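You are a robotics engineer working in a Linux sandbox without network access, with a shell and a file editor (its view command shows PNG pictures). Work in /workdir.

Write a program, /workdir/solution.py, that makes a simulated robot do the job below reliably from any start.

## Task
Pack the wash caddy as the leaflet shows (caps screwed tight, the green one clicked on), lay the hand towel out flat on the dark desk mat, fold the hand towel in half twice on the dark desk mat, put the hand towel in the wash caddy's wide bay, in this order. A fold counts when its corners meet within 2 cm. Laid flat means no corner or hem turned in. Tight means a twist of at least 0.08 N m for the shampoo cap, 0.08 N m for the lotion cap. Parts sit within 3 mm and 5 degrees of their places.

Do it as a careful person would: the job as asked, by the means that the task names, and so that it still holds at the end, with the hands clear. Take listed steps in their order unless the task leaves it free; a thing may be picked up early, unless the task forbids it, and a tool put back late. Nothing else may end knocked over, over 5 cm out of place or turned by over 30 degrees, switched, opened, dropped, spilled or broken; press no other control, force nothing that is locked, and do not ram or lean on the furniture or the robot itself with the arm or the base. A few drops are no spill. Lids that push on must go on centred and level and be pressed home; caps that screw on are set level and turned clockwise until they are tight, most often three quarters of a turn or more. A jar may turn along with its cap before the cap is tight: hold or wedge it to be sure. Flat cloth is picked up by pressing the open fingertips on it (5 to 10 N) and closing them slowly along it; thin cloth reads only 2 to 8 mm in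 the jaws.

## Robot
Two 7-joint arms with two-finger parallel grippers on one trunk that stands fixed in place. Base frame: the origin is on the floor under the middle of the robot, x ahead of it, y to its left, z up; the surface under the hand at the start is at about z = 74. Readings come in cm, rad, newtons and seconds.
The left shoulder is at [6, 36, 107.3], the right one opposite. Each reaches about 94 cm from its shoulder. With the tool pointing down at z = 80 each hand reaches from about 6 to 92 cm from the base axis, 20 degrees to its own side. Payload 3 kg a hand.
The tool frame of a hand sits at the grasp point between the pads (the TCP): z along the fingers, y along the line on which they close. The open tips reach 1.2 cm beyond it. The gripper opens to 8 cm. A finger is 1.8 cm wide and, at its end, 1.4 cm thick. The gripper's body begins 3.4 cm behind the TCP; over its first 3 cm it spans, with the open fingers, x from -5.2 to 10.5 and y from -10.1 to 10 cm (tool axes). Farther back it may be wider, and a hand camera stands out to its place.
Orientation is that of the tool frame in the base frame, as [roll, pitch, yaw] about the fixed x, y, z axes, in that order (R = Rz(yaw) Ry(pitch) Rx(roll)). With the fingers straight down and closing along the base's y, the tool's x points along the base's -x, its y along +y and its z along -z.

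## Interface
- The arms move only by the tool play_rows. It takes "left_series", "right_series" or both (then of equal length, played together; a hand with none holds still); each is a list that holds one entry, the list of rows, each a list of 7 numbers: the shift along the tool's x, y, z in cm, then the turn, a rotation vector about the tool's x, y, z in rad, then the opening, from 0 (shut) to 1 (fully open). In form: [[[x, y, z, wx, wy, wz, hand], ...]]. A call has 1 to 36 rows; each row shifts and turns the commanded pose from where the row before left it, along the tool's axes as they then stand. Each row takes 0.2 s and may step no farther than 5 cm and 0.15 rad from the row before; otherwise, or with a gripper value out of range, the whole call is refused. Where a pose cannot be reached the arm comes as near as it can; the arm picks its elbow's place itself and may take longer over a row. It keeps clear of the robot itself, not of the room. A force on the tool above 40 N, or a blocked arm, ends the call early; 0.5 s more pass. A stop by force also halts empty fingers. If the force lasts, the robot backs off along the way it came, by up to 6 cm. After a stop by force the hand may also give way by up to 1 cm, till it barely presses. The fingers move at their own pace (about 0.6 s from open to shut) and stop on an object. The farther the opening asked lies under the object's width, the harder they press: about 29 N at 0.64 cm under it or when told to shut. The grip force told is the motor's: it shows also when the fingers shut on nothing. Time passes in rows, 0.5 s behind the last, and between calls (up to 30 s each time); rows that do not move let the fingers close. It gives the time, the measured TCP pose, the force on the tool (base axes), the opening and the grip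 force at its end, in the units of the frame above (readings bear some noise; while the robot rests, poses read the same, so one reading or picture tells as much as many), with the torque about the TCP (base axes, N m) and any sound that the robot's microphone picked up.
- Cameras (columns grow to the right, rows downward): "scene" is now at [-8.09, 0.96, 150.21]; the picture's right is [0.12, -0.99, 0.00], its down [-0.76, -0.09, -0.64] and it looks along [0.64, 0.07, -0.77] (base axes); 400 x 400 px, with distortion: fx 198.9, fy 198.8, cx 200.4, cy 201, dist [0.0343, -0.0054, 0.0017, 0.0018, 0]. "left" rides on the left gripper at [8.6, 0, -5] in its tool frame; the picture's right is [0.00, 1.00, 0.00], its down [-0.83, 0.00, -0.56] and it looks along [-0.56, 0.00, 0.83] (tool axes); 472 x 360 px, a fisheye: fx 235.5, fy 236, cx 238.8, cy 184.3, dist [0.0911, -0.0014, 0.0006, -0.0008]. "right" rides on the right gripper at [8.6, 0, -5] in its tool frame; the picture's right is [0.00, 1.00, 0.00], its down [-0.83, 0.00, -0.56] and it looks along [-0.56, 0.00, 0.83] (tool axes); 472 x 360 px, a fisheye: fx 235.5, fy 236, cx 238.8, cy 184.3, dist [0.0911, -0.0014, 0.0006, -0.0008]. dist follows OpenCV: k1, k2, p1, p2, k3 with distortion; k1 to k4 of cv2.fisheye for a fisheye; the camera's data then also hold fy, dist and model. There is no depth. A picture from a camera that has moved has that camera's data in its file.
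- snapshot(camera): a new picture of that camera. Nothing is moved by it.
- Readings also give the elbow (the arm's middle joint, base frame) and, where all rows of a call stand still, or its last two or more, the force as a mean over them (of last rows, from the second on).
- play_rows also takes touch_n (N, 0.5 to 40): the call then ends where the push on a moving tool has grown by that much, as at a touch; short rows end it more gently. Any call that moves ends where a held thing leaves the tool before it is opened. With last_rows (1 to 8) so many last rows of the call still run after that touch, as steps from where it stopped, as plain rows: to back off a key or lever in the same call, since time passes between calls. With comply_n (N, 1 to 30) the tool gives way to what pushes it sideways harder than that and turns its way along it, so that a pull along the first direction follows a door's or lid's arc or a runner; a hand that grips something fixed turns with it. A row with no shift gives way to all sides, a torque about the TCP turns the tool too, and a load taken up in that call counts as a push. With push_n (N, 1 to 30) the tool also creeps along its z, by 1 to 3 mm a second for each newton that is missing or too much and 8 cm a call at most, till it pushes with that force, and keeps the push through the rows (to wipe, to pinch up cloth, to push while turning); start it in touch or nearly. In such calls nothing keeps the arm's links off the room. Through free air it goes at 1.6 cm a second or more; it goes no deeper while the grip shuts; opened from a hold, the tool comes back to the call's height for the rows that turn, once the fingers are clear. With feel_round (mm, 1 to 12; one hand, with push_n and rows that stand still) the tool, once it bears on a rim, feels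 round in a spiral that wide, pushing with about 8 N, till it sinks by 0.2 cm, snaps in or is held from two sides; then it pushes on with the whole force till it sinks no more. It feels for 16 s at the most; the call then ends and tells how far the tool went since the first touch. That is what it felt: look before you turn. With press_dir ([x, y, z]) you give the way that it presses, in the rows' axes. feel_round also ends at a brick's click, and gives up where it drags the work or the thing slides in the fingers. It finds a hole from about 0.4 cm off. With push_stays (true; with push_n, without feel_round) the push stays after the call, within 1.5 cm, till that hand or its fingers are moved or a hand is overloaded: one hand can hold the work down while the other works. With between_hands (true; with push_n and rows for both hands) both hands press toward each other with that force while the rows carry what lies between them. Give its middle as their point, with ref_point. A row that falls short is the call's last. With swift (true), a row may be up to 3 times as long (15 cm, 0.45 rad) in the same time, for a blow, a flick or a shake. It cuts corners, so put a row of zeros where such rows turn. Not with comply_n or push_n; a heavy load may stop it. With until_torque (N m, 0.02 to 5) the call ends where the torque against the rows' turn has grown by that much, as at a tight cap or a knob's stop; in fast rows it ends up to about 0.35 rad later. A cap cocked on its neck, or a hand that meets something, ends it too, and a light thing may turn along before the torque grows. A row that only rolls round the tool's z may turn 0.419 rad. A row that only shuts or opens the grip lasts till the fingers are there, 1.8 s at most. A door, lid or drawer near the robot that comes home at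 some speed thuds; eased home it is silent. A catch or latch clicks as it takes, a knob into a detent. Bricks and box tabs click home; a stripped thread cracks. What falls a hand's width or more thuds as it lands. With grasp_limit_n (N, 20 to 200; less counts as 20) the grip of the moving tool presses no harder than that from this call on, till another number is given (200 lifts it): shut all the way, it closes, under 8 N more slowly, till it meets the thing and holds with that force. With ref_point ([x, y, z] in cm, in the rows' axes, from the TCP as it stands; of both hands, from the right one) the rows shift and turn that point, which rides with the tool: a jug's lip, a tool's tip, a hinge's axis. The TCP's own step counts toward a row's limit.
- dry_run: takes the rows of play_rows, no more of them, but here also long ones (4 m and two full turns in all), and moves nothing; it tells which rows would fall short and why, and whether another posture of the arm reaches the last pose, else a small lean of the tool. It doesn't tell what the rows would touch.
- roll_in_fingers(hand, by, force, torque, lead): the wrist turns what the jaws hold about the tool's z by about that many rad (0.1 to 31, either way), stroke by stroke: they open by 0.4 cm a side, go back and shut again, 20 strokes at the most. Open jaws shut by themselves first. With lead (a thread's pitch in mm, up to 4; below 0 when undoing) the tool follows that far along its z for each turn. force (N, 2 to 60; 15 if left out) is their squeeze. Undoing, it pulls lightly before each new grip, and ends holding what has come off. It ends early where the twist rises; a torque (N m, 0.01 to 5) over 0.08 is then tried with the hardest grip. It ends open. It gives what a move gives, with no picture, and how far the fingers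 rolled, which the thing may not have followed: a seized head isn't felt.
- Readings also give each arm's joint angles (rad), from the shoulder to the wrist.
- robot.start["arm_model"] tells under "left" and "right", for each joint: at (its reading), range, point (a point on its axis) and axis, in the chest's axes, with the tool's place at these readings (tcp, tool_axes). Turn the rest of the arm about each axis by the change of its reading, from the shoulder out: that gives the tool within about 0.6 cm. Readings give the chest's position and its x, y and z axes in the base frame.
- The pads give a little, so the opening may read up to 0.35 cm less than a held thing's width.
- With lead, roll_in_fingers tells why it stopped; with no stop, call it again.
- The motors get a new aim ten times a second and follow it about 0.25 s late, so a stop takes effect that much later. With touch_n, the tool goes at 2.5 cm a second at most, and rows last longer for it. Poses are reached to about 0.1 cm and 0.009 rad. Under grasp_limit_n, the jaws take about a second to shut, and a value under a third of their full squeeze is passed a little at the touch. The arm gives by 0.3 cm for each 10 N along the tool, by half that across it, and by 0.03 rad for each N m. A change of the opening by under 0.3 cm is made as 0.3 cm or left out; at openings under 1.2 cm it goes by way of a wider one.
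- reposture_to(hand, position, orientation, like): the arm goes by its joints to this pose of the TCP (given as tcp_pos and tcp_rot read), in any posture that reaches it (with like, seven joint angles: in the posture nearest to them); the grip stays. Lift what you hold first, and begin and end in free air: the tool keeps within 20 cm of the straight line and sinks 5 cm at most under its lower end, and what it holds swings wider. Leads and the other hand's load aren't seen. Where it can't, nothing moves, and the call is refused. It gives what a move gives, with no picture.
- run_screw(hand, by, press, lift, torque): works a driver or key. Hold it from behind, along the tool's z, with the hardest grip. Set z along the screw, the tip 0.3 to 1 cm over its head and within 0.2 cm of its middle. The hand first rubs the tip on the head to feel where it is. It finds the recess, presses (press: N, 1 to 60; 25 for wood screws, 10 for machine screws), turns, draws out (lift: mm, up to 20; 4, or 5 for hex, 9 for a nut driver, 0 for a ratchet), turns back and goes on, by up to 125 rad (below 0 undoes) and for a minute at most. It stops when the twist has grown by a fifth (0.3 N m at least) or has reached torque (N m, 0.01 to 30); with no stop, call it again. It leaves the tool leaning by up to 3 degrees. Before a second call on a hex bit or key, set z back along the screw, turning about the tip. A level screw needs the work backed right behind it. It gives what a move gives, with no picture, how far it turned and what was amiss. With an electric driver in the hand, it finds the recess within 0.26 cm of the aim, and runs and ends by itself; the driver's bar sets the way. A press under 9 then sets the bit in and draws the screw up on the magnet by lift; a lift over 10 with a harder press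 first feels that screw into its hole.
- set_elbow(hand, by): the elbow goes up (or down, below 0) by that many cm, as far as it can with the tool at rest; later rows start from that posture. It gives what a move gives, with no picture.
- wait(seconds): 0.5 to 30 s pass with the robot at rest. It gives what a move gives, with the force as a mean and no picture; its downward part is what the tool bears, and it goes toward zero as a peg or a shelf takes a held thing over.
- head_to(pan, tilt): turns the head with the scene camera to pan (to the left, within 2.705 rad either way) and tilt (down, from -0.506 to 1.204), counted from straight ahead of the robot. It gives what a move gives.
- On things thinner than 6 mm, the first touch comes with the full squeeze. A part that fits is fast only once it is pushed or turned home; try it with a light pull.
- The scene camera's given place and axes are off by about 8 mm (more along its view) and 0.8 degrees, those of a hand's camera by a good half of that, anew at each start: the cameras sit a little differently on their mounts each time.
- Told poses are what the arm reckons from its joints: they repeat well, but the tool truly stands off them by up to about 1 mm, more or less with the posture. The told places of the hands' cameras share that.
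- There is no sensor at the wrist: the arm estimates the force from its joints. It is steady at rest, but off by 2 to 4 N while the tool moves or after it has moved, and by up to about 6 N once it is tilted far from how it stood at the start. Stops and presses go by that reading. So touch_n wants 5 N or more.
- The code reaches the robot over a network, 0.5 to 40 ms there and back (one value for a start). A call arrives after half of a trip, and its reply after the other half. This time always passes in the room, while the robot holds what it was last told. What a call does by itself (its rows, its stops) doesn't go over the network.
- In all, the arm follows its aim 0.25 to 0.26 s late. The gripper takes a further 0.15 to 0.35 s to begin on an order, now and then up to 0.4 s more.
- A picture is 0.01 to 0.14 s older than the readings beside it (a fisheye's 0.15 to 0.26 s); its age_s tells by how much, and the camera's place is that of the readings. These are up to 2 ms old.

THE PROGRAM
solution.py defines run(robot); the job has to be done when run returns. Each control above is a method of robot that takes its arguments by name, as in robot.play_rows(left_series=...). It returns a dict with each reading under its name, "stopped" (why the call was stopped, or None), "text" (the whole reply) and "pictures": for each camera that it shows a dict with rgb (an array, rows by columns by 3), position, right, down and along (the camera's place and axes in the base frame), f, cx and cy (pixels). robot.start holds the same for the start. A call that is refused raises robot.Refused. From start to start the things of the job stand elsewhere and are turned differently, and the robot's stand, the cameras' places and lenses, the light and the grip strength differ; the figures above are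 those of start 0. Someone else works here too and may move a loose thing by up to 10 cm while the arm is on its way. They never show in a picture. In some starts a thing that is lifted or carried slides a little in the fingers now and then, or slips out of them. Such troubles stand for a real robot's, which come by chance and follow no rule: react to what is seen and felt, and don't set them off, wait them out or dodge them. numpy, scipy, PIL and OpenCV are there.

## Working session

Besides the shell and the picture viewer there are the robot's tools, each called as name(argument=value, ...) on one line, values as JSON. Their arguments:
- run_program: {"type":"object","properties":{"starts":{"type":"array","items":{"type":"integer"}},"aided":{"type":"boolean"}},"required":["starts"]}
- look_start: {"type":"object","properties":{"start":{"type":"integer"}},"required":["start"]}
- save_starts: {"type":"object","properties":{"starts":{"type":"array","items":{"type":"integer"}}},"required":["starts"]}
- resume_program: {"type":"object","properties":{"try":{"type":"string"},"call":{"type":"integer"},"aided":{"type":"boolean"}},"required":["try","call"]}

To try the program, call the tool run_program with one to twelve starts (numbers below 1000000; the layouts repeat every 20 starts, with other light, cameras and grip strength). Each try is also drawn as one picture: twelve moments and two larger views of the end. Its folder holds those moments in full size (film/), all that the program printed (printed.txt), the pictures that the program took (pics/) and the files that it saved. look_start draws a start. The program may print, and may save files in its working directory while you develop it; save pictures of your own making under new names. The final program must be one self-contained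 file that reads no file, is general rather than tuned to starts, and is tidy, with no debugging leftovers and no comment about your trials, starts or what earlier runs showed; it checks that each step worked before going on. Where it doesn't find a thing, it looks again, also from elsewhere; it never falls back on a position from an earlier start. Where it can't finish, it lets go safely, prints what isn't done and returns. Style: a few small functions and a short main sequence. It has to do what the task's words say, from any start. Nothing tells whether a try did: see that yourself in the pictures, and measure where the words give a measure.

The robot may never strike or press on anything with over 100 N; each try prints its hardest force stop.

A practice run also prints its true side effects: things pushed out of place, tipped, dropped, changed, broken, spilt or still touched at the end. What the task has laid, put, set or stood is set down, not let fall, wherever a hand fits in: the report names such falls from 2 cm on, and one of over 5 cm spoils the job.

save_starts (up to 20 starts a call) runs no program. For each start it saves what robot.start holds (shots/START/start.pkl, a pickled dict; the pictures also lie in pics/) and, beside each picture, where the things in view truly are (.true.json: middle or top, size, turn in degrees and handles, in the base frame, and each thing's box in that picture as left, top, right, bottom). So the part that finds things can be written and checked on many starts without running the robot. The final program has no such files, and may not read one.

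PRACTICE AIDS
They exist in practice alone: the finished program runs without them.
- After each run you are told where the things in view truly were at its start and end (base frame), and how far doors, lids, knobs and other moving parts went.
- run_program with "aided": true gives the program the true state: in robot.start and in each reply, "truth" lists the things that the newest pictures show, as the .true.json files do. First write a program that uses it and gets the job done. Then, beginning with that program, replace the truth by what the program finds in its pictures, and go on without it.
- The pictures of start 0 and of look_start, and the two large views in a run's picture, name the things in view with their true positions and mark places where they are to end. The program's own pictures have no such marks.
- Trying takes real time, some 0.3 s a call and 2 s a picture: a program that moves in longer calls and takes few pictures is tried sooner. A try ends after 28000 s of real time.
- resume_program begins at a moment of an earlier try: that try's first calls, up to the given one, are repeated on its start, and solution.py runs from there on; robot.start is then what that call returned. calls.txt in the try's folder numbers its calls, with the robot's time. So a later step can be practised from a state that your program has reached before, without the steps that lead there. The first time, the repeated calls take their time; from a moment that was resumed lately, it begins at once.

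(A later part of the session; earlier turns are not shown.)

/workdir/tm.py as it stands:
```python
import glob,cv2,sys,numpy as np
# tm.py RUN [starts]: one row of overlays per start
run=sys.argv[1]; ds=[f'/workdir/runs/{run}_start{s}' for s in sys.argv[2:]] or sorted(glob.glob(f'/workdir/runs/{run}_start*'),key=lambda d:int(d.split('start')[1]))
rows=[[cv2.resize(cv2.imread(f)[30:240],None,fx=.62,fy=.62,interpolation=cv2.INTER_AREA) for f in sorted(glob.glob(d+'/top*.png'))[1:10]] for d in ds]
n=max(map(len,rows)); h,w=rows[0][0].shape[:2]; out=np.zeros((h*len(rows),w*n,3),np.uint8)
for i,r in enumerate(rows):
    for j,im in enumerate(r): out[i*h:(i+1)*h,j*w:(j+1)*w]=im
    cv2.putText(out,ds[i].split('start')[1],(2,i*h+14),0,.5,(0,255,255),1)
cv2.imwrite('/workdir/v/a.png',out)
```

run_program(starts=[0,1,2,3,4,6,7,8,9,13,18,19], aided=true)

```text
start 0: the program ran to its end; ended at 293 s after 127 calls; force stops 0; side effects: none; picture: runs/023_start0/film.png
truly, at the start (base frame, cm): shampoo bottle middle [45.0, -27.8, 79.4], turned -90.0 degrees; lotion bottle middle [62.0, -27.8, 79.4], turned -90.0 degrees; mist bottle middle [53.5, -27.8, 80.2], turned -90.0 degrees; shampoo cap middle [53.5, -34.5, 75.4], turned -90.0 degrees; lotion cap middle [45.0, -34.5, 75.4], turned -90.0 degrees; mist cap middle [62.0, -34.5, 76.2], turned -90.0 degrees; hand towel middle [54.9, 31.5, 76.6], its own corners [[47.3, 41.1, 74.3], [59.6, 38.6, 74.3], [69.5, 27.6, 74.6], [53.3, 38.6, 76.8]], 23% lying open; dark desk mat top [58.5, 9.0, 74.0], turned -90.0 degrees; wash caddy's wide bay top [53.5, -2.4, 74.6], turned -90.0 degrees; wash caddy middle [53.5, -7.0, 76.3], turned -90.0 degrees; wash caddy leaflet middle [81.2, -4.0, 87.3],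 turned -86.0 degrees; bottle tray middle [53.5, -31.0, 74.6], turned -90.0 degrees
truly, at the end (base frame, cm): shampoo bottle middle [45.0, -27.8, 79.4], turned -90.0 degrees; lotion bottle middle [62.0, -27.8, 79.4], turned -90.0 degrees; mist bottle middle [53.5, -27.8, 80.2], turned -90.0 degrees; shampoo cap middle [53.5, -34.5, 75.4], turned -90.0 degrees; lotion cap middle [45.0, -34.5, 75.4], turned -90.0 degrees; mist cap middle [62.0, -34.5, 76.2], turned -90.0 degrees; hand towel middle [52.4, -1.4, 76.8], its own corners [[46.0, -7.2, 75.1], [42.9, -4.6, 76.1], [48.2, -7.3, 74.9], [47.2, -7.0, 75.8]], 19% lying open; dark desk mat top [58.5, 9.0, 74.0], turned -90.0 degrees; wash caddy's wide bay top [53.5, -2.4, 74.6], turned -90.0 degrees; wash caddy middle [53.5, -7.0, 76.3], turned -90.0 degrees; bottle tray middle [53.5, -31.0, 74.6], turned -90.0 degrees; wash caddy leaflet middle [81.2, -4.0, 87.3], turned -86.0 degrees
truly, parts that move: socket bar switch turns from -6 (shut) to 6 (open) degrees: -6 at the start, -6 to -6 on the way, -6 at the end

start 1: the program ran to its end; ended at 299 s after 126 calls; force stops 0; side effects: none; picture: runs/023_start1/film.png
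truly, at the start (base frame, cm): shampoo bottle middle [50.0, -42.8, 79.4], turned -90.0 degrees; lotion bottle middle [67.0, -42.8, 79.4], turned -90.0 degrees; mist bottle middle [58.5, -42.8, 80.2], turned -90.0 degrees; shampoo cap middle [58.5, -49.5, 75.4], turned -90.0 degrees; lotion cap middle [50.0, -49.5, 75.4], turned -90.0 degrees; mist cap middle [67.0, -49.5, 76.2], turned -90.0 degrees; hand towel middle [59.9, 16.5, 76.6], its own corners [[52.3, 26.1, 74.3], [64.6, 23.6, 74.3], [74.5, 12.6, 74.6], [58.3, 23.6, 76.8]], 23% lying open; dark desk mat top [63.5, -6.0, 74.0], turned -90.0 degrees; wash caddy's wide bay top [58.5, -17.4, 74.6], turned -90.0 degrees; wash caddy middle [58.5, -22.0, 76.3], turned -90.0 degrees; bottle tray middle [58.5, -46.0, 74.6], turned -90.0 degrees; wash caddy leaflet middle [86.7, -20.3, 87.3], turned -92.0 degrees
truly, at the end (base frame, cm): shampoo bottle middle [50.0, -42.8, 79.4], turned -90.0 degrees; lotion bottle middle [67.0, -42.8, 79.4], turned -90.0 degrees; mist bottle middle [58.5, -42.8, 80.2], turned -90.0 degrees; shampoo cap middle [58.5, -49.5, 75.4], turned -90.0 degrees; lotion cap middle [50.0, -49.5, 75.4], turned -90.0 degrees; mist cap middle [67.0, -49.5, 76.2], turned -90.0 degrees; hand towel middle [56.8, -16.4, 76.6], its own corners [[49.9, -24.4, 74.9], [49.1, -21.5, 75.5], [53.3, -22.2, 74.9], [51.8, -22.1, 75.1]], 21% lying open; dark desk mat top [63.5, -6.0, 74.0], turned -90.0 degrees; wash caddy's wide bay top [58.5, -17.4, 74.6], turned -90.0 degrees; wash caddy middle [58.5, -22.0, 76.3], turned -90.0 degrees; bottle tray middle [58.5, -46.0, 74.6], turned -90.0 degrees; wash caddy leaflet middle [86.7, -20.3, 87.3], turned -92.0 degrees
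truly, parts that move: socket bar switch turns from -6 (shut) to 6 (open) degrees: -6 at the start, -6 to -6 on the way, -6 at the end

start 2: the program ran to its end; ended at 337 s after 147 calls; force stops 2, the hardest at 40 N; side effects: none; picture: runs/023_start2/film.png
truly, at the start (base frame, cm): shampoo bottle middle [45.0, -32.8, 79.4], turned -90.0 degrees; lotion bottle middle [62.0, -32.8, 79.4], turned -90.0 degrees; mist bottle middle [53.5, -32.8, 80.2], turned -90.0 degrees; shampoo cap middle [53.5, -39.5, 75.4], turned -90.0 degrees; lotion cap middle [45.0, -39.5, 75.4], turned -90.0 degrees; mist cap middle [62.0, -39.5, 76.2], turned -90.0 degrees; hand towel middle [54.9, 26.5, 76.6], its own corners [[47.3, 36.1, 74.3], [59.6, 33.6, 74.3], [69.5, 22.6, 74.6], [53.3, 33.6, 76.8]], 23% lying open; dark desk mat top [58.5, 4.0, 74.0], turned -90.0 degrees; wash caddy's wide bay top [53.5, -7.4, 74.6], turned -90.0 degrees; bottle tray middle [53.5, -36.0, 74.6], turned -90.0 degrees; wash caddy middle [53.5, -12.0, 76.3], turned -90.0 degrees; wash caddy leaflet middle [82.3, -11.5, 87.3], turned -92.0 degrees
truly, at the end (base frame, cm): shampoo bottle middle [45.0, -32.8, 79.4], turned -90.0 degrees; lotion bottle middle [62.0, -32.8, 79.4], turned -90.0 degrees; mist bottle middle [53.5, -32.8, 80.2], turned -90.0 degrees; shampoo cap middle [53.5, -39.5, 75.4], turned -90.0 degrees; lotion cap middle [45.0, -39.5, 75.4], turned -90.0 degrees; mist cap middle [62.0, -39.5, 76.2], turned -90.0 degrees; hand towel middle [52.3, -6.3, 76.2], its own corners [[42.9, -11.9, 76.6], [43.1, -11.8, 78.2], [47.2, -12.3, 75.0], [45.9, -11.8, 74.9]], 23% lying open; dark desk mat top [58.5, 4.0, 74.0], turned -90.0 degrees;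 wash caddy's wide bay top [53.5, -7.4, 74.6], turned -90.0 degrees; wash caddy middle [53.5, -12.0, 76.3], turned -90.0 degrees; bottle tray middle [53.5, -36.0, 74.6], turned -90.0 degrees; wash caddy leaflet middle [82.3, -11.5, 87.3], turned -92.0 degrees
truly, parts that move: socket bar switch turns from -6 (shut) to 6 (open) degrees: -6 at the start, -6 to -6 on the way, -6 at the end

start 3: the program ran to its end; ended at 419 s after 176 calls; force stops 0; side effects: none; picture: runs/023_start3/film.png
truly, at the start (base frame, cm): shampoo bottle middle [45.0, -47.8, 79.4], turned -90.0 degrees; lotion bottle middle [62.0, -47.8, 79.4], turned -90.0 degrees; mist bottle middle [53.5, -47.8, 80.2], turned -90.0 degrees; shampoo cap middle [53.5, -54.5, 75.4], turned -90.0 degrees; lotion cap middle [45.0, -54.5, 75.4], turned -90.0 degrees; mist cap middle [62.0, -54.5, 76.2], turned -90.0 degrees; hand towel middle [54.9, 11.5, 76.6], its own corners [[47.3, 21.1, 74.3], [59.6, 18.6, 74.3], [69.5, 7.6, 74.6], [53.3, 18.6, 76.8]], 23% lying open; dark desk mat top [58.5, -11.0, 74.0], turned -90.0 degrees; wash caddy's wide bay top [53.5, -22.4, 74.6], turned -90.0 degrees; bottle tray middle [53.5, -51.0, 74.6], turned -90.0 degrees; wash caddy middle [53.5, -27.0, 76.3], turned -90.0 degrees; wash caddy leaflet middle [82.9, -26.4, 87.3], turned -93.0 degrees; socket bar switch middle [93.9, 14.8, 82.1], turned to -6.0 degrees (shut -6.0, open 6.0)
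truly, at the end (base frame, cm): shampoo bottle middle [45.0, -47.8, 79.4], turned -90.0 degrees; lotion bottle middle [62.0, -47.8, 79.4], turned -90.0 degrees; mist bottle middle [53.5, -47.8, 80.2], turned -90.0 degrees; shampoo cap middle [53.5, -54.5, 75.4], turned -90.0 degrees; lotion cap middle [45.0, -54.5, 75.4], turned -90.0 degrees; mist cap middle [62.0, -54.5, 76.2], turned -90.0 degrees; hand towel middle [54.6, -21.8, 77.1], its own corners [[51.2, -29.2, 75.6], [48.5, -27.9, 75.9], [53.3, -30.0, 75.1], [51.9, -28.8, 75.3]], 18% lying open; dark desk mat top [58.5, -11.0, 74.0], turned -90.0 degrees; wash caddy's wide bay top [53.5, -22.4, 74.6], turned -90.0 degrees; wash caddy middle [53.5, -27.0, 76.3], turned -90.0 degrees; bottle tray middle [53.5, -51.0, 74.6], turned -90.0 degrees; wash caddy leaflet middle [82.9, -26.4, 87.3], turned -93.0 degrees
truly, parts that move: socket bar switch turns from -6 (shut) to 6 (open) degrees: -6 at the start, -6 to -6 on the way, -6 at the end
a pose was out of reach
the pinch got no cloth
the pinch got no cloth

start 4: the program ran to its end; ended at 290 s after 125 calls; force stops 0; side effects: none; picture: runs/023_start4/film.png
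truly, at the start (base frame, cm): shampoo bottle middle [40.0, -37.8, 79.4], turned -90.0 degrees; lotion bottle middle [57.0, -37.8, 79.4], turned -90.0 degrees; mist bottle middle [48.5, -37.8, 80.2], turned -90.0 degrees; shampoo cap middle [48.5, -44.5, 75.4], turned -90.0 degrees; lotion cap middle [40.0, -44.5, 75.4], turned -90.0 degrees; mist cap middle [57.0, -44.5, 76.2], turned -90.0 degrees; hand towel middle [49.9, 21.5, 76.6], its own corners [[42.3, 31.1, 74.3], [54.6, 28.6, 74.3], [64.5, 17.6, 74.6], [48.3, 28.6, 76.8]], 23% lying open; dark desk mat top [53.5, -1.0, 74.0], turned -90.0 degrees; wash caddy's wide bay top [48.5, -12.4, 74.6], turned -90.0 degrees; wash caddy middle [48.5, -17.0, 76.3], turned -90.0 degrees; bottle tray middle [48.5, -41.0, 74.6], turned -90.0 degrees; socket bar switch middle [88.9, 24.8, 82.1], turned to -6.0 degrees (shut -6.0, open 6.0); wash caddy leaflet middle [78.2, -13.7, 87.3], turned -99.0 degrees
truly, at the end (base frame, cm): shampoo bottle middle [40.0, -37.8, 79.4], turned -90.0 degrees; lotion bottle middle [57.0, -37.8, 79.4], turned -90.0 degrees; mist bottle middle [48.5, -37.8, 80.2], turned -90.0 degrees; shampoo cap middle [48.5, -44.5, 75.4], turned -90.0 degrees; lotion cap middle [40.0, -44.5, 75.4], turned -90.0 degrees; mist cap middle [57.0, -44.5, 76.2], turned -90.0 degrees; hand towel middle [48.5, -11.7, 76.6], its own corners [[42.4, -18.9, 75.9], [38.3, -15.7, 75.4], [43.4, -18.8, 75.0], [42.8, -18.1, 75.4]], 20% lying open; dark desk mat top [53.5, -1.0, 74.0], turned -90.0 degrees; wash caddy's wide bay top [48.5, -12.4, 74.6], turned -90.0 degrees; wash caddy middle [48.5, -17.0, 76.3], turned -90.0 degrees; bottle tray middle [48.5, -41.0, 74.6], turned -90.0 degrees; wash caddy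 leaflet middle [78.2, -13.7, 87.3], turned -99.0 degrees
truly, parts that move: socket bar switch turns from -6 (shut) to 6 (open) degrees: -6 at the start, -6 to -6 on the way, -6 at the end

start 6: the program ran to its end; ended at 318 s after 127 calls; force stops 1, the hardest at 40 N; side effects: none; picture: runs/023_start6/film.png
truly, at the start (base frame, cm): shampoo bottle middle [35.0, -47.8, 79.4], turned -90.0 degrees; lotion bottle middle [52.0, -47.8, 79.4], turned -90.0 degrees; mist bottle middle [43.5, -47.8, 80.2], turned -90.0 degrees; shampoo cap middle [43.5, -54.5, 75.4], turned -90.0 degrees; lotion cap middle [35.0, -54.5, 75.4], turned -90.0 degrees; mist cap middle [52.0, -54.5, 76.2], turned -90.0 degrees; hand towel middle [44.9, 11.5, 76.6], its own corners [[37.3, 21.1, 74.3], [49.6, 18.6, 74.3], [59.5, 7.6, 74.6], [43.3, 18.6, 76.8]], 23% lying open; dark desk mat top [48.5, -11.0, 74.0], turned -90.0 degrees; wash caddy's wide bay top [43.5, -22.4, 74.6], turned -90.0 degrees; wash caddy middle [43.5, -27.0, 76.3], turned -90.0 degrees; socket bar switch middle [83.9, 14.8, 82.1], turned to -6.0 degrees (shut -6.0, open 6.0); wash caddy leaflet middle [71.5, -25.4, 87.3], turned -92.0 degrees; bottle tray middle [43.5, -51.0, 74.6], turned -90.0 degrees
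truly, at the end (base frame, cm): shampoo bottle middle [35.0, -47.8, 79.4], turned -90.0 degrees; lotion bottle middle [52.0, -47.8, 79.4], turned -90.0 degrees; mist bottle middle [43.5, -47.8, 80.2], turned -90.0 degrees; shampoo cap middle [43.5, -54.5, 75.4], turned -90.0 degrees; lotion cap middle [35.0, -54.5, 75.4], turned -90.0 degrees; mist cap middle [52.0, -54.5, 76.2], turned -90.0 degrees; hand towel middle [35.9, -18.9, 77.9], its own corners [[36.6, -24.5, 74.8], [30.6, -23.8, 74.9], [41.4, -24.0, 74.9], [40.0, -23.7, 75.1]], 13% lying open; dark desk mat top [48.5, -11.0, 74.0], turned -90.0 degrees; wash caddy's wide bay top [43.5, -22.4, 74.6], turned -90.0 degrees; bottle tray middle [43.5, -51.0, 74.6], turned -90.0 degrees; wash caddy middle [43.5, -27.0, 76.3], turned -90.0 degrees; wash caddy leaflet middle [71.5, -25.4, 87.3], turned -92.0 degrees; socket bar switch middle [83.9, 14.8, 82.1], turned to -6.0 degrees (shut -6.0, open 6.0)
truly, parts that move: socket bar switch turns from -6 (shut) to 6 (open) degrees: -6 at the start, -6 to -6 on the way, -6 at the end
a pose was out of reach
give up the towel is out of reach

start 7: the program ran to its end; ended at 292 s after 128 calls; force stops 0; side effects: none; picture: runs/023_start7/film.png
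truly, at the start (base frame, cm): shampoo bottle middle [40.0, -47.8, 79.4], turned -90.0 degrees; lotion bottle middle [57.0, -47.8, 79.4], turned -90.0 degrees; mist bottle middle [48.5, -47.8, 80.2], turned -90.0 degrees; shampoo cap middle [48.5, -54.5, 75.4], turned -90.0 degrees; lotion cap middle [40.0, -54.5, 75.4], turned -90.0 degrees; mist cap middle [57.0, -54.5, 76.2], turned -90.0 degrees; hand towel middle [49.9, 11.5, 76.6], its own corners [[42.3, 21.1, 74.3], [54.6, 18.6, 74.3], [64.5, 7.6, 74.6], [48.3, 18.6, 76.8]], 23% lying open; dark desk mat top [53.5, -11.0, 74.0], turned -90.0 degrees; wash caddy's wide bay top [48.5, -22.4, 74.6], turned -90.0 degrees; wash caddy middle [48.5, -27.0, 76.3], turned -90.0 degrees; socket bar switch middle [88.9, 14.8, 82.1], turned to -6.0 degrees (shut -6.0, open 6.0); bottle tray middle [48.5, -51.0, 74.6], turned -90.0 degrees; wash caddy leaflet middle [75.5, -28.0, 87.3], turned -90.0 degrees
truly, at the end (base frame, cm): shampoo bottle middle [40.0, -47.8, 79.4], turned -90.0 degrees; lotion bottle middle [57.0, -47.8, 79.4], turned -90.0 degrees; mist bottle middle [48.5, -47.8, 80.2], turned -90.0 degrees; shampoo cap middle [48.5, -54.5, 75.4], turned -90.0 degrees; lotion cap middle [40.0, -54.5, 75.4], turned -90.0 degrees; mist cap middle [57.0, -54.5, 76.2], turned -90.0 degrees; hand towel middle [49.7, -21.5, 77.0], its own corners [[46.4, -28.2, 75.5], [42.7, -26.6, 74.9], [48.1, -28.2, 75.0], [46.6, -27.7, 75.1]], 18% lying open; dark desk mat top [53.5, -11.0, 74.0], turned -90.0 degrees; wash caddy's wide bay top [48.5, -22.4, 74.6], turned -90.0 degrees; wash caddy middle [48.5, -27.0, 76.3], turned -90.0 degrees; bottle tray middle [48.5, -51.0, 74.6], turned -90.0 degrees; wash caddy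 leaflet middle [75.5, -28.0, 87.3], turned -90.0 degrees
truly, parts that move: socket bar switch turns from -6 (shut) to 6 (open) degrees: -6 at the start, -6 to -6 on the way, -6 at the end

start 8: the program ran to its end; ended at 337 s after 144 calls; force stops 0; side effects: none; picture: runs/023_start8/film.png
truly, at the start (base frame, cm): shampoo bottle middle [45.0, -37.8, 79.4], turned -90.0 degrees; lotion bottle middle [62.0, -37.8, 79.4], turned -90.0 degrees; mist bottle middle [53.5, -37.8, 80.2], turned -90.0 degrees; shampoo cap middle [53.5, -44.5, 75.4], turned -90.0 degrees; lotion cap middle [45.0, -44.5, 75.4], turned -90.0 degrees; mist cap middle [62.0, -44.5, 76.2], turned -90.0 degrees; hand towel middle [54.9, 21.5, 76.6], its own corners [[47.3, 31.1, 74.3], [59.6, 28.6, 74.3], [69.5, 17.6, 74.6], [53.3, 28.6, 76.8]], 23% lying open; dark desk mat top [58.5, -1.0, 74.0], turned -90.0 degrees; wash caddy's wide bay top [53.5, -12.4, 74.6], turned -90.0 degrees; wash caddy middle [53.5, -17.0, 76.3], turned -90.0 degrees; bottle tray middle [53.5, -41.0, 74.6], turned -90.0 degrees; wash caddy leaflet middle [80.3, -16.0, 87.3], turned -88.0 degrees; socket bar switch middle [93.9, 24.8, 82.1], turned to -6.0 degrees (shut -6.0, open 6.0)
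truly, at the end (base frame, cm): shampoo bottle middle [45.0, -37.8, 79.4], turned -90.0 degrees; lotion bottle middle [62.0, -37.8, 79.4], turned -90.0 degrees; mist bottle middle [53.5, -37.8, 80.2], turned -90.0 degrees; shampoo cap middle [53.5, -44.5, 75.4], turned -90.0 degrees; lotion cap middle [45.0, -44.5, 75.4], turned -90.0 degrees; mist cap middle [62.0, -44.5, 76.2], turned -90.0 degrees; hand towel middle [53.2, -11.7, 77.0], its own corners [[44.8, -18.5, 74.9], [49.9, -18.4, 74.9], [51.9, -18.6, 75.4], [52.9, -17.8, 74.9]], 19% lying open; dark desk mat top [58.5, -1.0, 74.0], turned -90.0 degrees; wash caddy's wide bay top [53.5, -12.4, 74.6], turned -90.0 degrees; wash caddy middle [53.5, -17.0, 76.3], turned -90.0 degrees; bottle tray middle [53.5, -41.0, 74.6], turned -90.0 degrees; wash caddy leaflet middle [80.3, -16.0, 87.3], turned -88.0 degrees
truly, parts that move: socket bar switch turns from -6 (shut) to 6 (open) degrees: -6 at the start, -6 to -6 on the way, -6 at the end

start 9: the program ran to its end; ended at 296 s after 129 calls; force stops 0; side effects: none; picture: runs/023_start9/film.png
truly, at the start (base frame, cm): shampoo bottle middle [35.0, -32.8, 79.4], turned -90.0 degrees; lotion bottle middle [52.0, -32.8, 79.4], turned -90.0 degrees; mist bottle middle [43.5, -32.8, 80.2], turned -90.0 degrees; shampoo cap middle [43.5, -39.5, 75.4], turned -90.0 degrees; lotion cap middle [35.0, -39.5, 75.4], turned -90.0 degrees; mist cap middle [52.0, -39.5, 76.2], turned -90.0 degrees; hand towel middle [44.9, 26.5, 76.6], its own corners [[37.3, 36.1, 74.3], [49.6, 33.6, 74.3], [59.5, 22.6, 74.6], [43.3, 33.6, 76.8]], 23% lying open; dark desk mat top [48.5, 4.0, 74.0], turned -90.0 degrees; wash caddy's wide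 bay top [43.5, -7.4, 74.6], turned -90.0 degrees; wash caddy leaflet middle [70.5, -13.0, 87.3], turned -90.0 degrees; socket bar switch middle [83.9, 29.8, 82.1], turned to -6.0 degrees (shut -6.0, open 6.0); bottle tray middle [43.5, -36.0, 74.6], turned -90.0 degrees; wash caddy middle [43.5, -12.0, 76.3], turned -90.0 degrees
truly, at the end (base frame, cm): shampoo bottle middle [35.0, -32.8, 79.4], turned -90.0 degrees; lotion bottle middle [52.0, -32.8, 79.4], turned -90.0 degrees; mist bottle middle [43.5, -32.8, 80.2], turned -90.0 degrees; shampoo cap middle [43.5, -39.5, 75.4], turned -90.0 degrees; lotion cap middle [35.0, -39.5, 75.4], turned -90.0 degrees; mist cap middle [52.0, -39.5, 76.2], turned -90.0 degrees; hand towel middle [42.8, -6.4, 76.4], its own corners [[35.7, -12.4, 74.9], [32.3, -11.3, 76.2], [38.1, -13.2, 75.1], [36.9, -13.2, 75.6]], 22% lying open; dark desk mat top [48.5, 4.0, 74.0], turned -90.0 degrees; wash caddy's wide bay top [43.5, -7.4, 74.6], turned -90.0 degrees; wash caddy middle [43.5, -12.0, 76.3], turned -90.0 degrees; bottle tray middle [43.5, -36.0, 74.6], turned -90.0 degrees; wash caddy leaflet middle [70.5, -13.0, 87.3], turned -90.0 degrees
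truly, parts that move: socket bar switch turns from -6 (shut) to 6 (open) degrees: -6 at the start, -6 to -6 on the way, -6 at the end

start 13: the program ran to its end; ended at 315 s after 129 calls; force stops 0; side effects: none; picture: runs/023_start13/film.png
truly, at the start (base frame, cm): shampoo bottle middle [35.0, -37.8, 79.4], turned -90.0 degrees; lotion bottle middle [52.0, -37.8, 79.4], turned -90.0 degrees; mist bottle middle [43.5, -37.8, 80.2], turned -90.0 degrees; shampoo cap middle [43.5, -44.5, 75.4], turned -90.0 degrees; lotion cap middle [35.0, -44.5, 75.4], turned -90.0 degrees; mist cap middle [52.0, -44.5, 76.2], turned -90.0 degrees; hand towel middle [44.9, 21.5, 76.6], its own corners [[37.3, 31.1, 74.3], [49.6, 28.6, 74.3], [59.5, 17.6, 74.6], [43.3, 28.6, 76.8]], 23% lying open; dark desk mat top [48.5, -1.0, 74.0], turned -90.0 degrees; wash caddy's wide bay top [43.5, -12.4, 74.6], turned -90.0 degrees; wash caddy middle [43.5, -17.0, 76.3], turned -90.0 degrees; wash caddy leaflet middle [71.8, -15.1, 87.3], turned -84.0 degrees; bottle tray middle [43.5, -41.0, 74.6], turned -90.0 degrees; socket bar switch middle [83.9, 24.8, 82.1], turned to -6.0 degrees (shut -6.0, open 6.0)
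truly, at the end (base frame, cm): shampoo bottle middle [35.0, -37.8, 79.4], turned -90.0 degrees; lotion bottle middle [52.0, -37.8, 79.4], turned -90.0 degrees; mist bottle middle [43.5, -37.8, 80.2], turned -90.0 degrees; shampoo cap middle [43.5, -44.5, 75.4], turned -90.0 degrees; lotion cap middle [35.0, -44.5, 75.4], turned -90.0 degrees; mist cap middle [52.0, -44.5, 76.2], turned -90.0 degrees; hand towel middle [43.8, -11.3, 76.2], its own corners [[33.2, -17.4, 74.9], [33.2, -16.0, 76.6], [36.8, -18.1, 75.0], [34.9, -17.4, 74.9]], 24% lying open; dark desk mat top [48.5, -1.0, 74.0], turned -90.0 degrees; wash caddy's wide bay top [43.5, -12.4, 74.6], turned -90.0 degrees; wash caddy middle [43.5, -17.0, 76.3], turned -90.0 degrees; bottle tray middle [43.5, -41.0, 74.6], turned -90.0 degrees; wash caddy leaflet middle [71.8, -15.1, 87.3], turned -84.0 degrees
truly, parts that move: socket bar switch turns from -6 (shut) to 6 (open) degrees: -6 at the start, -6 to -6 on the way, -6 at the end

start 18: the program ran to its end; ended at 327 s after 138 calls; force stops 0; side effects: none; picture: runs/023_start18/film.png
truly, at the start (base frame, cm): shampoo bottle middle [45.0, -42.8, 79.4], turned -90.0 degrees; lotion bottle middle [62.0, -42.8, 79.4], turned -90.0 degrees; mist bottle middle [53.5, -42.8, 80.2], turned -90.0 degrees; shampoo cap middle [53.5, -49.5, 75.4], turned -90.0 degrees; lotion cap middle [45.0, -49.5, 75.4], turned -90.0 degrees; mist cap middle [62.0, -49.5, 76.2], turned -90.0 degrees; hand towel middle [54.9, 16.5, 76.6], its own corners [[47.3, 26.1, 74.3], [59.6, 23.6, 74.3], [69.5, 12.6, 74.6], [53.3, 23.6, 76.8]], 23% lying open; dark desk mat top [58.5, -6.0, 74.0], turned -90.0 degrees; wash caddy's wide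 bay top [53.5, -17.4, 74.6], turned -90.0 degrees; wash caddy middle [53.5, -22.0, 76.3], turned -90.0 degrees; bottle tray middle [53.5, -46.0, 74.6], turned -90.0 degrees; wash caddy leaflet middle [83.1, -19.7, 87.3], turned -98.0 degrees; socket bar switch middle [93.9, 19.8, 82.1], turned to -6.0 degrees (shut -6.0, open 6.0)
truly, at the end (base frame, cm): shampoo bottle middle [45.0, -42.8, 79.4], turned -90.0 degrees; lotion bottle middle [62.0, -42.8, 79.4], turned -90.0 degrees; mist bottle middle [53.5, -42.8, 80.2], turned -90.0 degrees; shampoo cap middle [53.5, -49.5, 75.4], turned -90.0 degrees; lotion cap middle [45.0, -49.5, 75.4], turned -90.0 degrees; mist cap middle [62.0, -49.5, 76.2], turned -90.0 degrees; hand towel middle [52.6, -17.0, 77.0], its own corners [[44.0, -23.0, 74.9], [49.1, -22.3, 74.9], [50.1, -23.3, 75.6], [51.0, -23.1, 75.0]], 19% lying open; dark desk mat top [58.5, -6.0, 74.0], turned -90.0 degrees; wash caddy's wide bay top [53.5, -17.4, 74.6], turned -90.0 degrees; wash caddy middle [53.5, -22.0, 76.3], turned -90.0 degrees; bottle tray middle [53.5, -46.0, 74.6], turned -90.0 degrees; wash caddy leaflet middle [83.1, -19.7, 87.3], turned -98.0 degrees
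truly, parts that move: socket bar switch turns from -6 (shut) to 6 (open) degrees: -6 at the start, -6 to -6 on the way, -6 at the end
the pinch got no cloth
the pinch got no cloth

start 19: the program ran to its end; ended at 290 s after 124 calls; force stops 0; side effects: none; picture: runs/023_start19/film.png
truly, at the start (base frame, cm): shampoo bottle middle [50.0, -47.8, 79.4], turned -90.0 degrees; lotion bottle middle [67.0, -47.8, 79.4], turned -90.0 degrees; mist bottle middle [58.5, -47.8, 80.2], turned -90.0 degrees; shampoo cap middle [58.5, -54.5, 75.4], turned -90.0 degrees; lotion cap middle [50.0, -54.5, 75.4], turned -90.0 degrees; mist cap middle [67.0, -54.5, 76.2], turned -90.0 degrees; hand towel middle [59.9, 11.5, 76.6], its own corners [[52.3, 21.1, 74.3], [64.6, 18.6, 74.3], [74.5, 7.6, 74.6], [58.3, 18.6, 76.8]], 23% lying open; dark desk mat top [63.5, -11.0, 74.0], turned -90.0 degrees; wash caddy's wide bay top [58.5, -22.4, 74.6], turned -90.0 degrees; wash caddy middle [58.5, -27.0, 76.3], turned -90.0 degrees; bottle tray middle [58.5, -51.0, 74.6], turned -90.0 degrees; wash caddy leaflet middle [87.0, -24.2, 87.3], turned -83.0 degrees; socket bar switch middle [98.9, 14.8, 82.1], turned to -6.0 degrees (shut -6.0, open 6.0)
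truly, at the end (base frame, cm): shampoo bottle middle [50.0, -47.8, 79.4], turned -90.0 degrees; lotion bottle middle [67.0, -47.8, 79.4], turned -90.0 degrees; mist bottle middle [58.5, -47.8, 80.2], turned -90.0 degrees; shampoo cap middle [58.5, -54.5, 75.4], turned -90.0 degrees; lotion cap middle [50.0, -54.5, 75.4], turned -90.0 degrees; mist cap middle [67.0, -54.5, 76.2], turned -90.0 degrees; hand towel middle [58.2, -20.6, 76.2], its own corners [[48.1, -27.7, 74.9], [47.8, -27.5, 75.9], [53.8, -27.5, 74.9], [53.0, -27.4, 75.4]], 23% lying open; dark desk mat top [63.5, -11.0, 74.0], turned -90.0 degrees; wash caddy's wide bay top [58.5, -22.4, 74.6], turned -90.0 degrees; bottle tray middle [58.5, -51.0, 74.6], turned -90.0 degrees; wash caddy middle [58.5, -27.0, 76.3], turned -90.0 degrees; socket bar switch middle [98.9, 14.8, 82.1], turned to -6.0 degrees (shut -6.0, open 6.0); wash caddy leaflet middle [87.0, -24.2, 87.3], turned -83.0 degrees
truly, parts that move: socket bar switch turns from -6 (shut) to 6 (open) degrees: -6 at the start, -6 to -6 on the way, -6 at the end
a pose was out of reach
give up the towel is out of reach
```

```bash
cd /workdir; python3 st.py 023; echo; python3 ph.py 023 3; python3 tm.py 023
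```

```text
0 tdhhFFB flat(26.4,41.1,27.7,41.7) sk0.1 F1 R(-0.6,-0.7,1.8) L(0.8,-1.4,2.3) | F2 C(-0.5,-0.8)B(-0.2,-0.2)A(-1.4,-0.3) z2.4 M1.4 | F3 C(-0.3,-1.0)B(-0.1,-2.2)A(-2.7,-5.3) z1.2 M5.9
1 tdhhFFB flat(26.7,40.6,27.4,41.7) sk-0.3 F1 R(-0.4,-0.8,1.7) L(2.0,-1.8,2.0) | F2 C(-0.4,-0.8)B(-0.0,-0.5)A(-1.9,-0.3) z2.7 M1.9 | F3 C(-0.1,-1.5)B(2.2,-3.4)A(-0.7,-4.2) z0.6 M4.3
2 tdhdhFFB flat(27.0,40.7,27.2,41.5) sk0.1 F1 R(-0.7,-1.1,1.4) L(0.4,-1.8,2.7) | F2 C(-0.5,-1.1)B(-0.5,-0.5)A(-1.6,-0.7) z2.6 M1.7 | F3 C(-0.5,-1.3)B(-0.4,-4.3)A(-0.5,-4.1) z3.3 M4.3
3 tdhh[a pose was out of reach]F[the pinch got no cloth]F[the pinch got no cloth]hhFFB flat(27.7,41.4,27.5,41.5) sk0.3 F1 R(-0.7,-0.8,1.8) L(1.4,-1.6,2.0) | F2 C(-0.6,-0.8)B(-0.6,-1.2)A(-2.3,-1.0) z2.4 M2.5 | F3 C(-1.2,-1.4)B(-0.8,-2.1)A(-2.1,-4.8) z0.8 M5.2
4 tdhhFFB flat(27.5,41.3,27.6,41.7) sk0.2 F1 R(-0.3,-0.4,1.4) L(0.9,-1.5,2.1) | F2 C(-0.3,-0.4)B(0.1,-0.2)A(-1.1,-0.2) z2.4 M1.2 | F3 C(-0.7,-0.6)B(0.1,-1.0)A(-3.1,-5.1) z0.9 M6.0
6 tdhhFFB[a pose was out of reach][the towel is out of reach] flat(26.9,40.7,27.4,41.8) sk0.2 F1 R(-0.5,-0.7,1.8) L(1.3,-1.4,2.0) | F2 C(-0.5,-0.7)B(-0.3,-0.9)A(-1.6,-0.7) z2.3 M1.7 | F2 C(-1.4,0.1)B(-4.6,-1.3)A(-10.7,-1.7) z0.3 M10.8
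7 tdhhFFB flat(27.5,40.8,27.4,41.9) sk0.6 F1 R(-0.5,-0.7,1.5) L(0.7,-1.1,2.3) | F2 C(-0.4,-0.6)B(-0.9,-1.1)A(-1.9,-0.9) z2.3 M2.1 | F3 C(-0.5,-1.5)B(0.0,-1.7)A(-1.6,-5.4) z0.6 M5.6
8 tdfhhFFB flat(27.4,40.5,26.6,41.7) sk0.3 F1 R(-0.5,-0.7,2.3) L(1.3,-1.8,1.9) | F2 C(-0.2,-0.8)B(-0.1,-0.6)A(-1.4,-0.6) z2.3 M1.6 | F3 C(0.8,-1.0)B(0.6,-3.0)A(0.7,-8.1) z0.5 M8.1
9 tdhhFFB flat(27.4,41.3,27.4,41.6) sk0.4 F1 R(-0.7,-0.3,1.8) L(0.7,-1.2,2.1) | F2 C(-0.6,-0.4)B(-0.8,-0.4)A(-1.8,-0.3) z2.3 M1.8 | F3 C(0.0,-1.2)B(-0.8,-2.4)A(-1.9,-5.8) z1.3 M6.1
13 tdhhFFB flat(26.8,40.1,27.5,41.6) sk0.1 F1 R(-0.7,-0.9,1.3) L(0.5,-1.0,2.5) | F2 C(-0.6,-0.8)B(-0.6,-0.7)A(-1.3,-0.1) z2.4 M1.3 | F3 C(-0.7,-1.9)B(-0.7,-3.6)A(-2.1,-3.6) z1.7 M4.2
18 tdh[the pinch got no cloth]h[the pinch got no cloth]hFFB flat(27.7,40.7,26.3,41.7) sk-0.2 F1 R(-1.0,-0.7,2.6) L(0.2,-1.4,2.1) | F2 C(-0.1,-0.8)B(-0.6,-0.8)A(-1.2,-0.3) z2.4 M1.2 | F3 C(0.2,-0.9)B(-0.8,-1.9)A(-0.1,-7.0) z0.7 M7.0
19 tdhhFFB[a pose was out of reach][the towel is out of reach] flat(27.5,40.8,27.2,41.8) sk0.4 F1 R(-0.1,-0.4,1.7) L(0.4,-0.7,1.8) | F2 C(-0.1,-0.4)B(0.1,-1.0)A(-0.2,-0.5) z2.5 M1.0 | F3 C(-0.1,-0.8)B(0.2,-5.7)A(0.0,-6.0) z1.0 M6.0

0 [1.55] pre(7.1,-9.5,-3.3)(6.6,-10.3,-2.8)(6.9,-9.7,-2.2)(5.7,-9.8,-1.0) G3(6.5,-10.6,-3.3)(6.0,-11.3,-2.8)(6.0,-10.6,-2.2)(5.0,-10.6,-1.0) H3(4.6,2.4,-14.4)(4.2,1.8,-14.2)(5.1,0.6,-12.6)(2.9,-0.1,-12.5) REL3(5.4,-4.4,-3.8)(5.2,-5.4,-3.0)(5.1,-7.4,-3.8)(2.0,-10.7,-3.3) ->(5.2,-5.9,-3.8)(4.9,-6.9,-2.9)(5.1,-8.1,-3.6)(2.5,-11.2,-2.6)
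1 [1.63] pre(6.6,-10.1,-3.3)(6.1,-10.9,-2.8)(6.6,-10.6,-2.2)(4.7,-10.3,-0.6) G3(7.0,-10.1,-3.3)(6.5,-10.9,-2.8)(7.0,-10.5,-2.2)(5.1,-10.2,-0.8) H3(4.2,3.2,-14.3)(3.7,2.9,-13.9)(5.8,-0.2,-12.2)(3.3,0.6,-12.1) REL3(5.2,-4.2,-3.1)(5.0,-5.7,-2.6)(7.3,-7.5,-3.1)(4.9,-9.3,-1.4) ->(5.3,-5.7,-3.1)(5.2,-7.2,-2.9)(7.5,-9.1,-3.1)(4.6,-9.9,-2.5)
2 [1.43] pre(7.1,-9.1,-3.2)(6.6,-10.2,-2.8)(6.6,-9.6,-2.1)(5.5,-9.8,-0.6) G3(6.4,-10.6,-3.2)(5.7,-11.7,-2.8)(5.7,-11.1,-2.0)(4.6,-11.1,-0.6) H3(5.5,2.3,-13.9)(5.1,1.1,-14.0)(5.1,-0.0,-12.5)(4.0,-1.1,-12.5) REL3(5.6,-5.1,-3.0)(5.2,-6.3,-3.2)(5.1,-10.1,-2.0)(4.8,-10.7,-0.0) ->(5.5,-6.8,-3.1)(5.0,-8.1,-3.2)(5.1,-11.1,-1.5)(5.0,-10.9,0.1)
3 [1.78] pre(7.6,-9.4,-3.0)(7.0,-10.2,-2.6)(7.0,-10.6,-2.0)(5.3,-10.4,-0.6) G3(7.6,-9.6,-3.0)(7.1,-10.4,-2.6)(7.0,-10.8,-2.0)(5.3,-10.6,-0.7) H3(6.7,6.8,-11.3)(6.4,5.5,-11.9)(7.3,4.0,-11.8)(5.8,2.5,-11.7) REL3(8.0,-1.1,-4.0)(6.8,-2.5,-3.5)(7.1,-3.1,-3.0)(5.7,-5.6,-2.2) ->(7.9,-0.7,-3.9)(6.7,-2.1,-3.7)(7.1,-2.8,-3.4)(5.8,-5.5,-3.0)
4 [1.66] pre(6.6,-9.8,-3.5)(6.2,-10.2,-3.0)(6.6,-10.0,-2.4)(5.4,-9.9,-1.1) G3(6.2,-10.3,-3.5)(5.9,-10.7,-2.9)(6.3,-10.5,-2.4)(5.0,-10.3,-1.0) H3(5.1,3.8,-12.8)(4.7,3.3,-12.9)(5.6,1.7,-12.4)(3.6,1.4,-12.1) REL3(6.8,-5.7,-3.5)(6.2,-6.3,-3.0)(7.0,-6.5,-2.5)(4.0,-10.7,-2.5) ->(6.9,-5.6,-3.5)(6.2,-6.2,-3.1)(7.0,-6.6,-2.6)(3.8,-10.7,-3.1)
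6 [1.74] pre(6.8,-9.2,-3.0)(6.3,-9.9,-2.6)(6.5,-10.1,-2.0)(5.2,-9.9,-0.7) G3(6.5,-9.7,-3.0)(5.9,-10.4,-2.6)(6.2,-10.5,-2.0)(4.8,-10.3,-0.7)
7 [1.77] pre(7.2,-8.9,-3.1)(6.9,-9.5,-2.7)(6.3,-10.0,-2.2)(5.4,-9.8,-0.8) G3(6.6,-9.3,-3.1)(6.2,-10.0,-2.7)(5.6,-10.4,-2.2)(4.8,-10.1,-0.8) H3(4.4,5.5,-12.5)(4.0,5.0,-12.4)(4.8,3.8,-12.2)(3.3,1.5,-12.2) REL3(6.1,-1.3,-3.8)(5.5,-2.8,-3.5)(5.9,-2.9,-2.8)(4.2,-6.5,-3.8) ->(6.1,-1.0,-3.7)(5.6,-2.5,-3.6)(6.1,-2.7,-3.2)(4.5,-6.5,-3.8)
8 [1.51] pre(6.5,-9.9,-3.3)(6.2,-10.7,-2.7)(6.3,-10.5,-2.0)(5.0,-10.5,-1.0) G3(7.2,-9.8,-3.3)(7.0,-10.6,-2.7)(7.1,-10.4,-2.0)(5.9,-10.1,-0.8) H3(5.3,4.2,-14.8)(4.8,2.4,-13.8)(5.4,0.4,-12.5)(4.8,-1.9,-11.3) REL3(5.8,-1.6,-3.8)(6.7,-2.5,-3.4)(6.4,-4.9,-3.8)(6.3,-9.4,-3.8) ->(5.7,-1.2,-3.8)(6.6,-2.1,-3.3)(6.4,-4.2,-3.8)(6.5,-9.3,-3.8)
9 [1.61] pre(7.4,-9.4,-3.0)(6.8,-9.8,-2.6)(6.6,-9.8,-2.0)(5.6,-9.8,-0.7) G3(6.3,-10.9,-3.0)(5.8,-11.1,-2.5)(5.4,-11.1,-1.9)(4.6,-10.9,-0.7) H3(5.0,1.4,-14.6)(4.7,0.7,-14.0)(5.2,-0.3,-12.7)(4.0,-1.2,-12.5) REL3(6.2,-6.0,-3.3)(6.2,-7.2,-2.7)(5.2,-8.5,-3.4)(3.8,-11.6,-1.9) ->(6.3,-5.7,-3.2)(6.3,-6.9,-2.7)(5.5,-8.1,-3.4)(4.4,-11.5,-2.1)
13 [1.7] pre(7.0,-10.0,-3.4)(6.4,-10.8,-3.0)(6.3,-10.7,-2.4)(5.7,-10.1,-1.0) G3(6.9,-10.1,-3.4)(6.3,-10.8,-3.0)(6.3,-10.7,-2.4)(5.8,-10.1,-1.1) H3(5.5,2.7,-13.1)(4.8,1.8,-13.3)(5.7,1.1,-12.9)(4.6,-0.6,-12.2) REL3(6.1,-8.0,-3.0)(5.2,-9.8,-3.1)(5.2,-11.3,-3.1)(3.6,-11.6,-1.4) ->(6.2,-7.3,-3.0)(5.5,-9.2,-3.1)(5.5,-10.9,-3.1)(4.1,-10.9,-1.4)
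18 [1.78] pre(7.0,-9.6,-3.5)(6.9,-10.4,-2.8)(6.4,-10.5,-2.2)(5.8,-10.0,-1.1) G3(7.1,-10.3,-3.5)(7.2,-11.0,-2.8)(6.6,-11.1,-2.3)(5.9,-10.6,-1.2) H3(6.0,3.4,-14.0)(5.3,2.4,-14.0)(5.5,1.4,-13.1)(5.6,-0.2,-12.1) REL3(6.2,-2.6,-3.5)(6.5,-3.4,-2.9)(5.5,-5.1,-3.6)(5.8,-10.1,-3.6) ->(6.1,-3.1,-3.5)(6.3,-4.0,-2.9)(5.3,-5.0,-3.6)(6.0,-10.1,-3.6)
19 [1.56] pre(6.8,-10.0,-3.6)(6.7,-10.4,-3.0)(6.8,-11.0,-2.5)(6.5,-10.5,-1.1) G3(6.7,-10.5,-3.6)(6.6,-10.9,-3.0)(6.8,-11.5,-2.4)(6.5,-10.9,-1.0) H3(5.3,3.4,-13.2)(5.2,2.5,-13.0)(5.8,1.3,-12.9)(4.7,-0.4,-12.3) REL3(6.6,-6.1,-3.5)(6.4,-6.9,-2.9)(6.8,-8.2,-3.0)(5.9,-10.4,-0.8) ->(5.5,-5.1,-3.5)(5.5,-6.0,-3.0)(5.8,-10.8,-3.5)(5.6,-11.1,-2.5)
```

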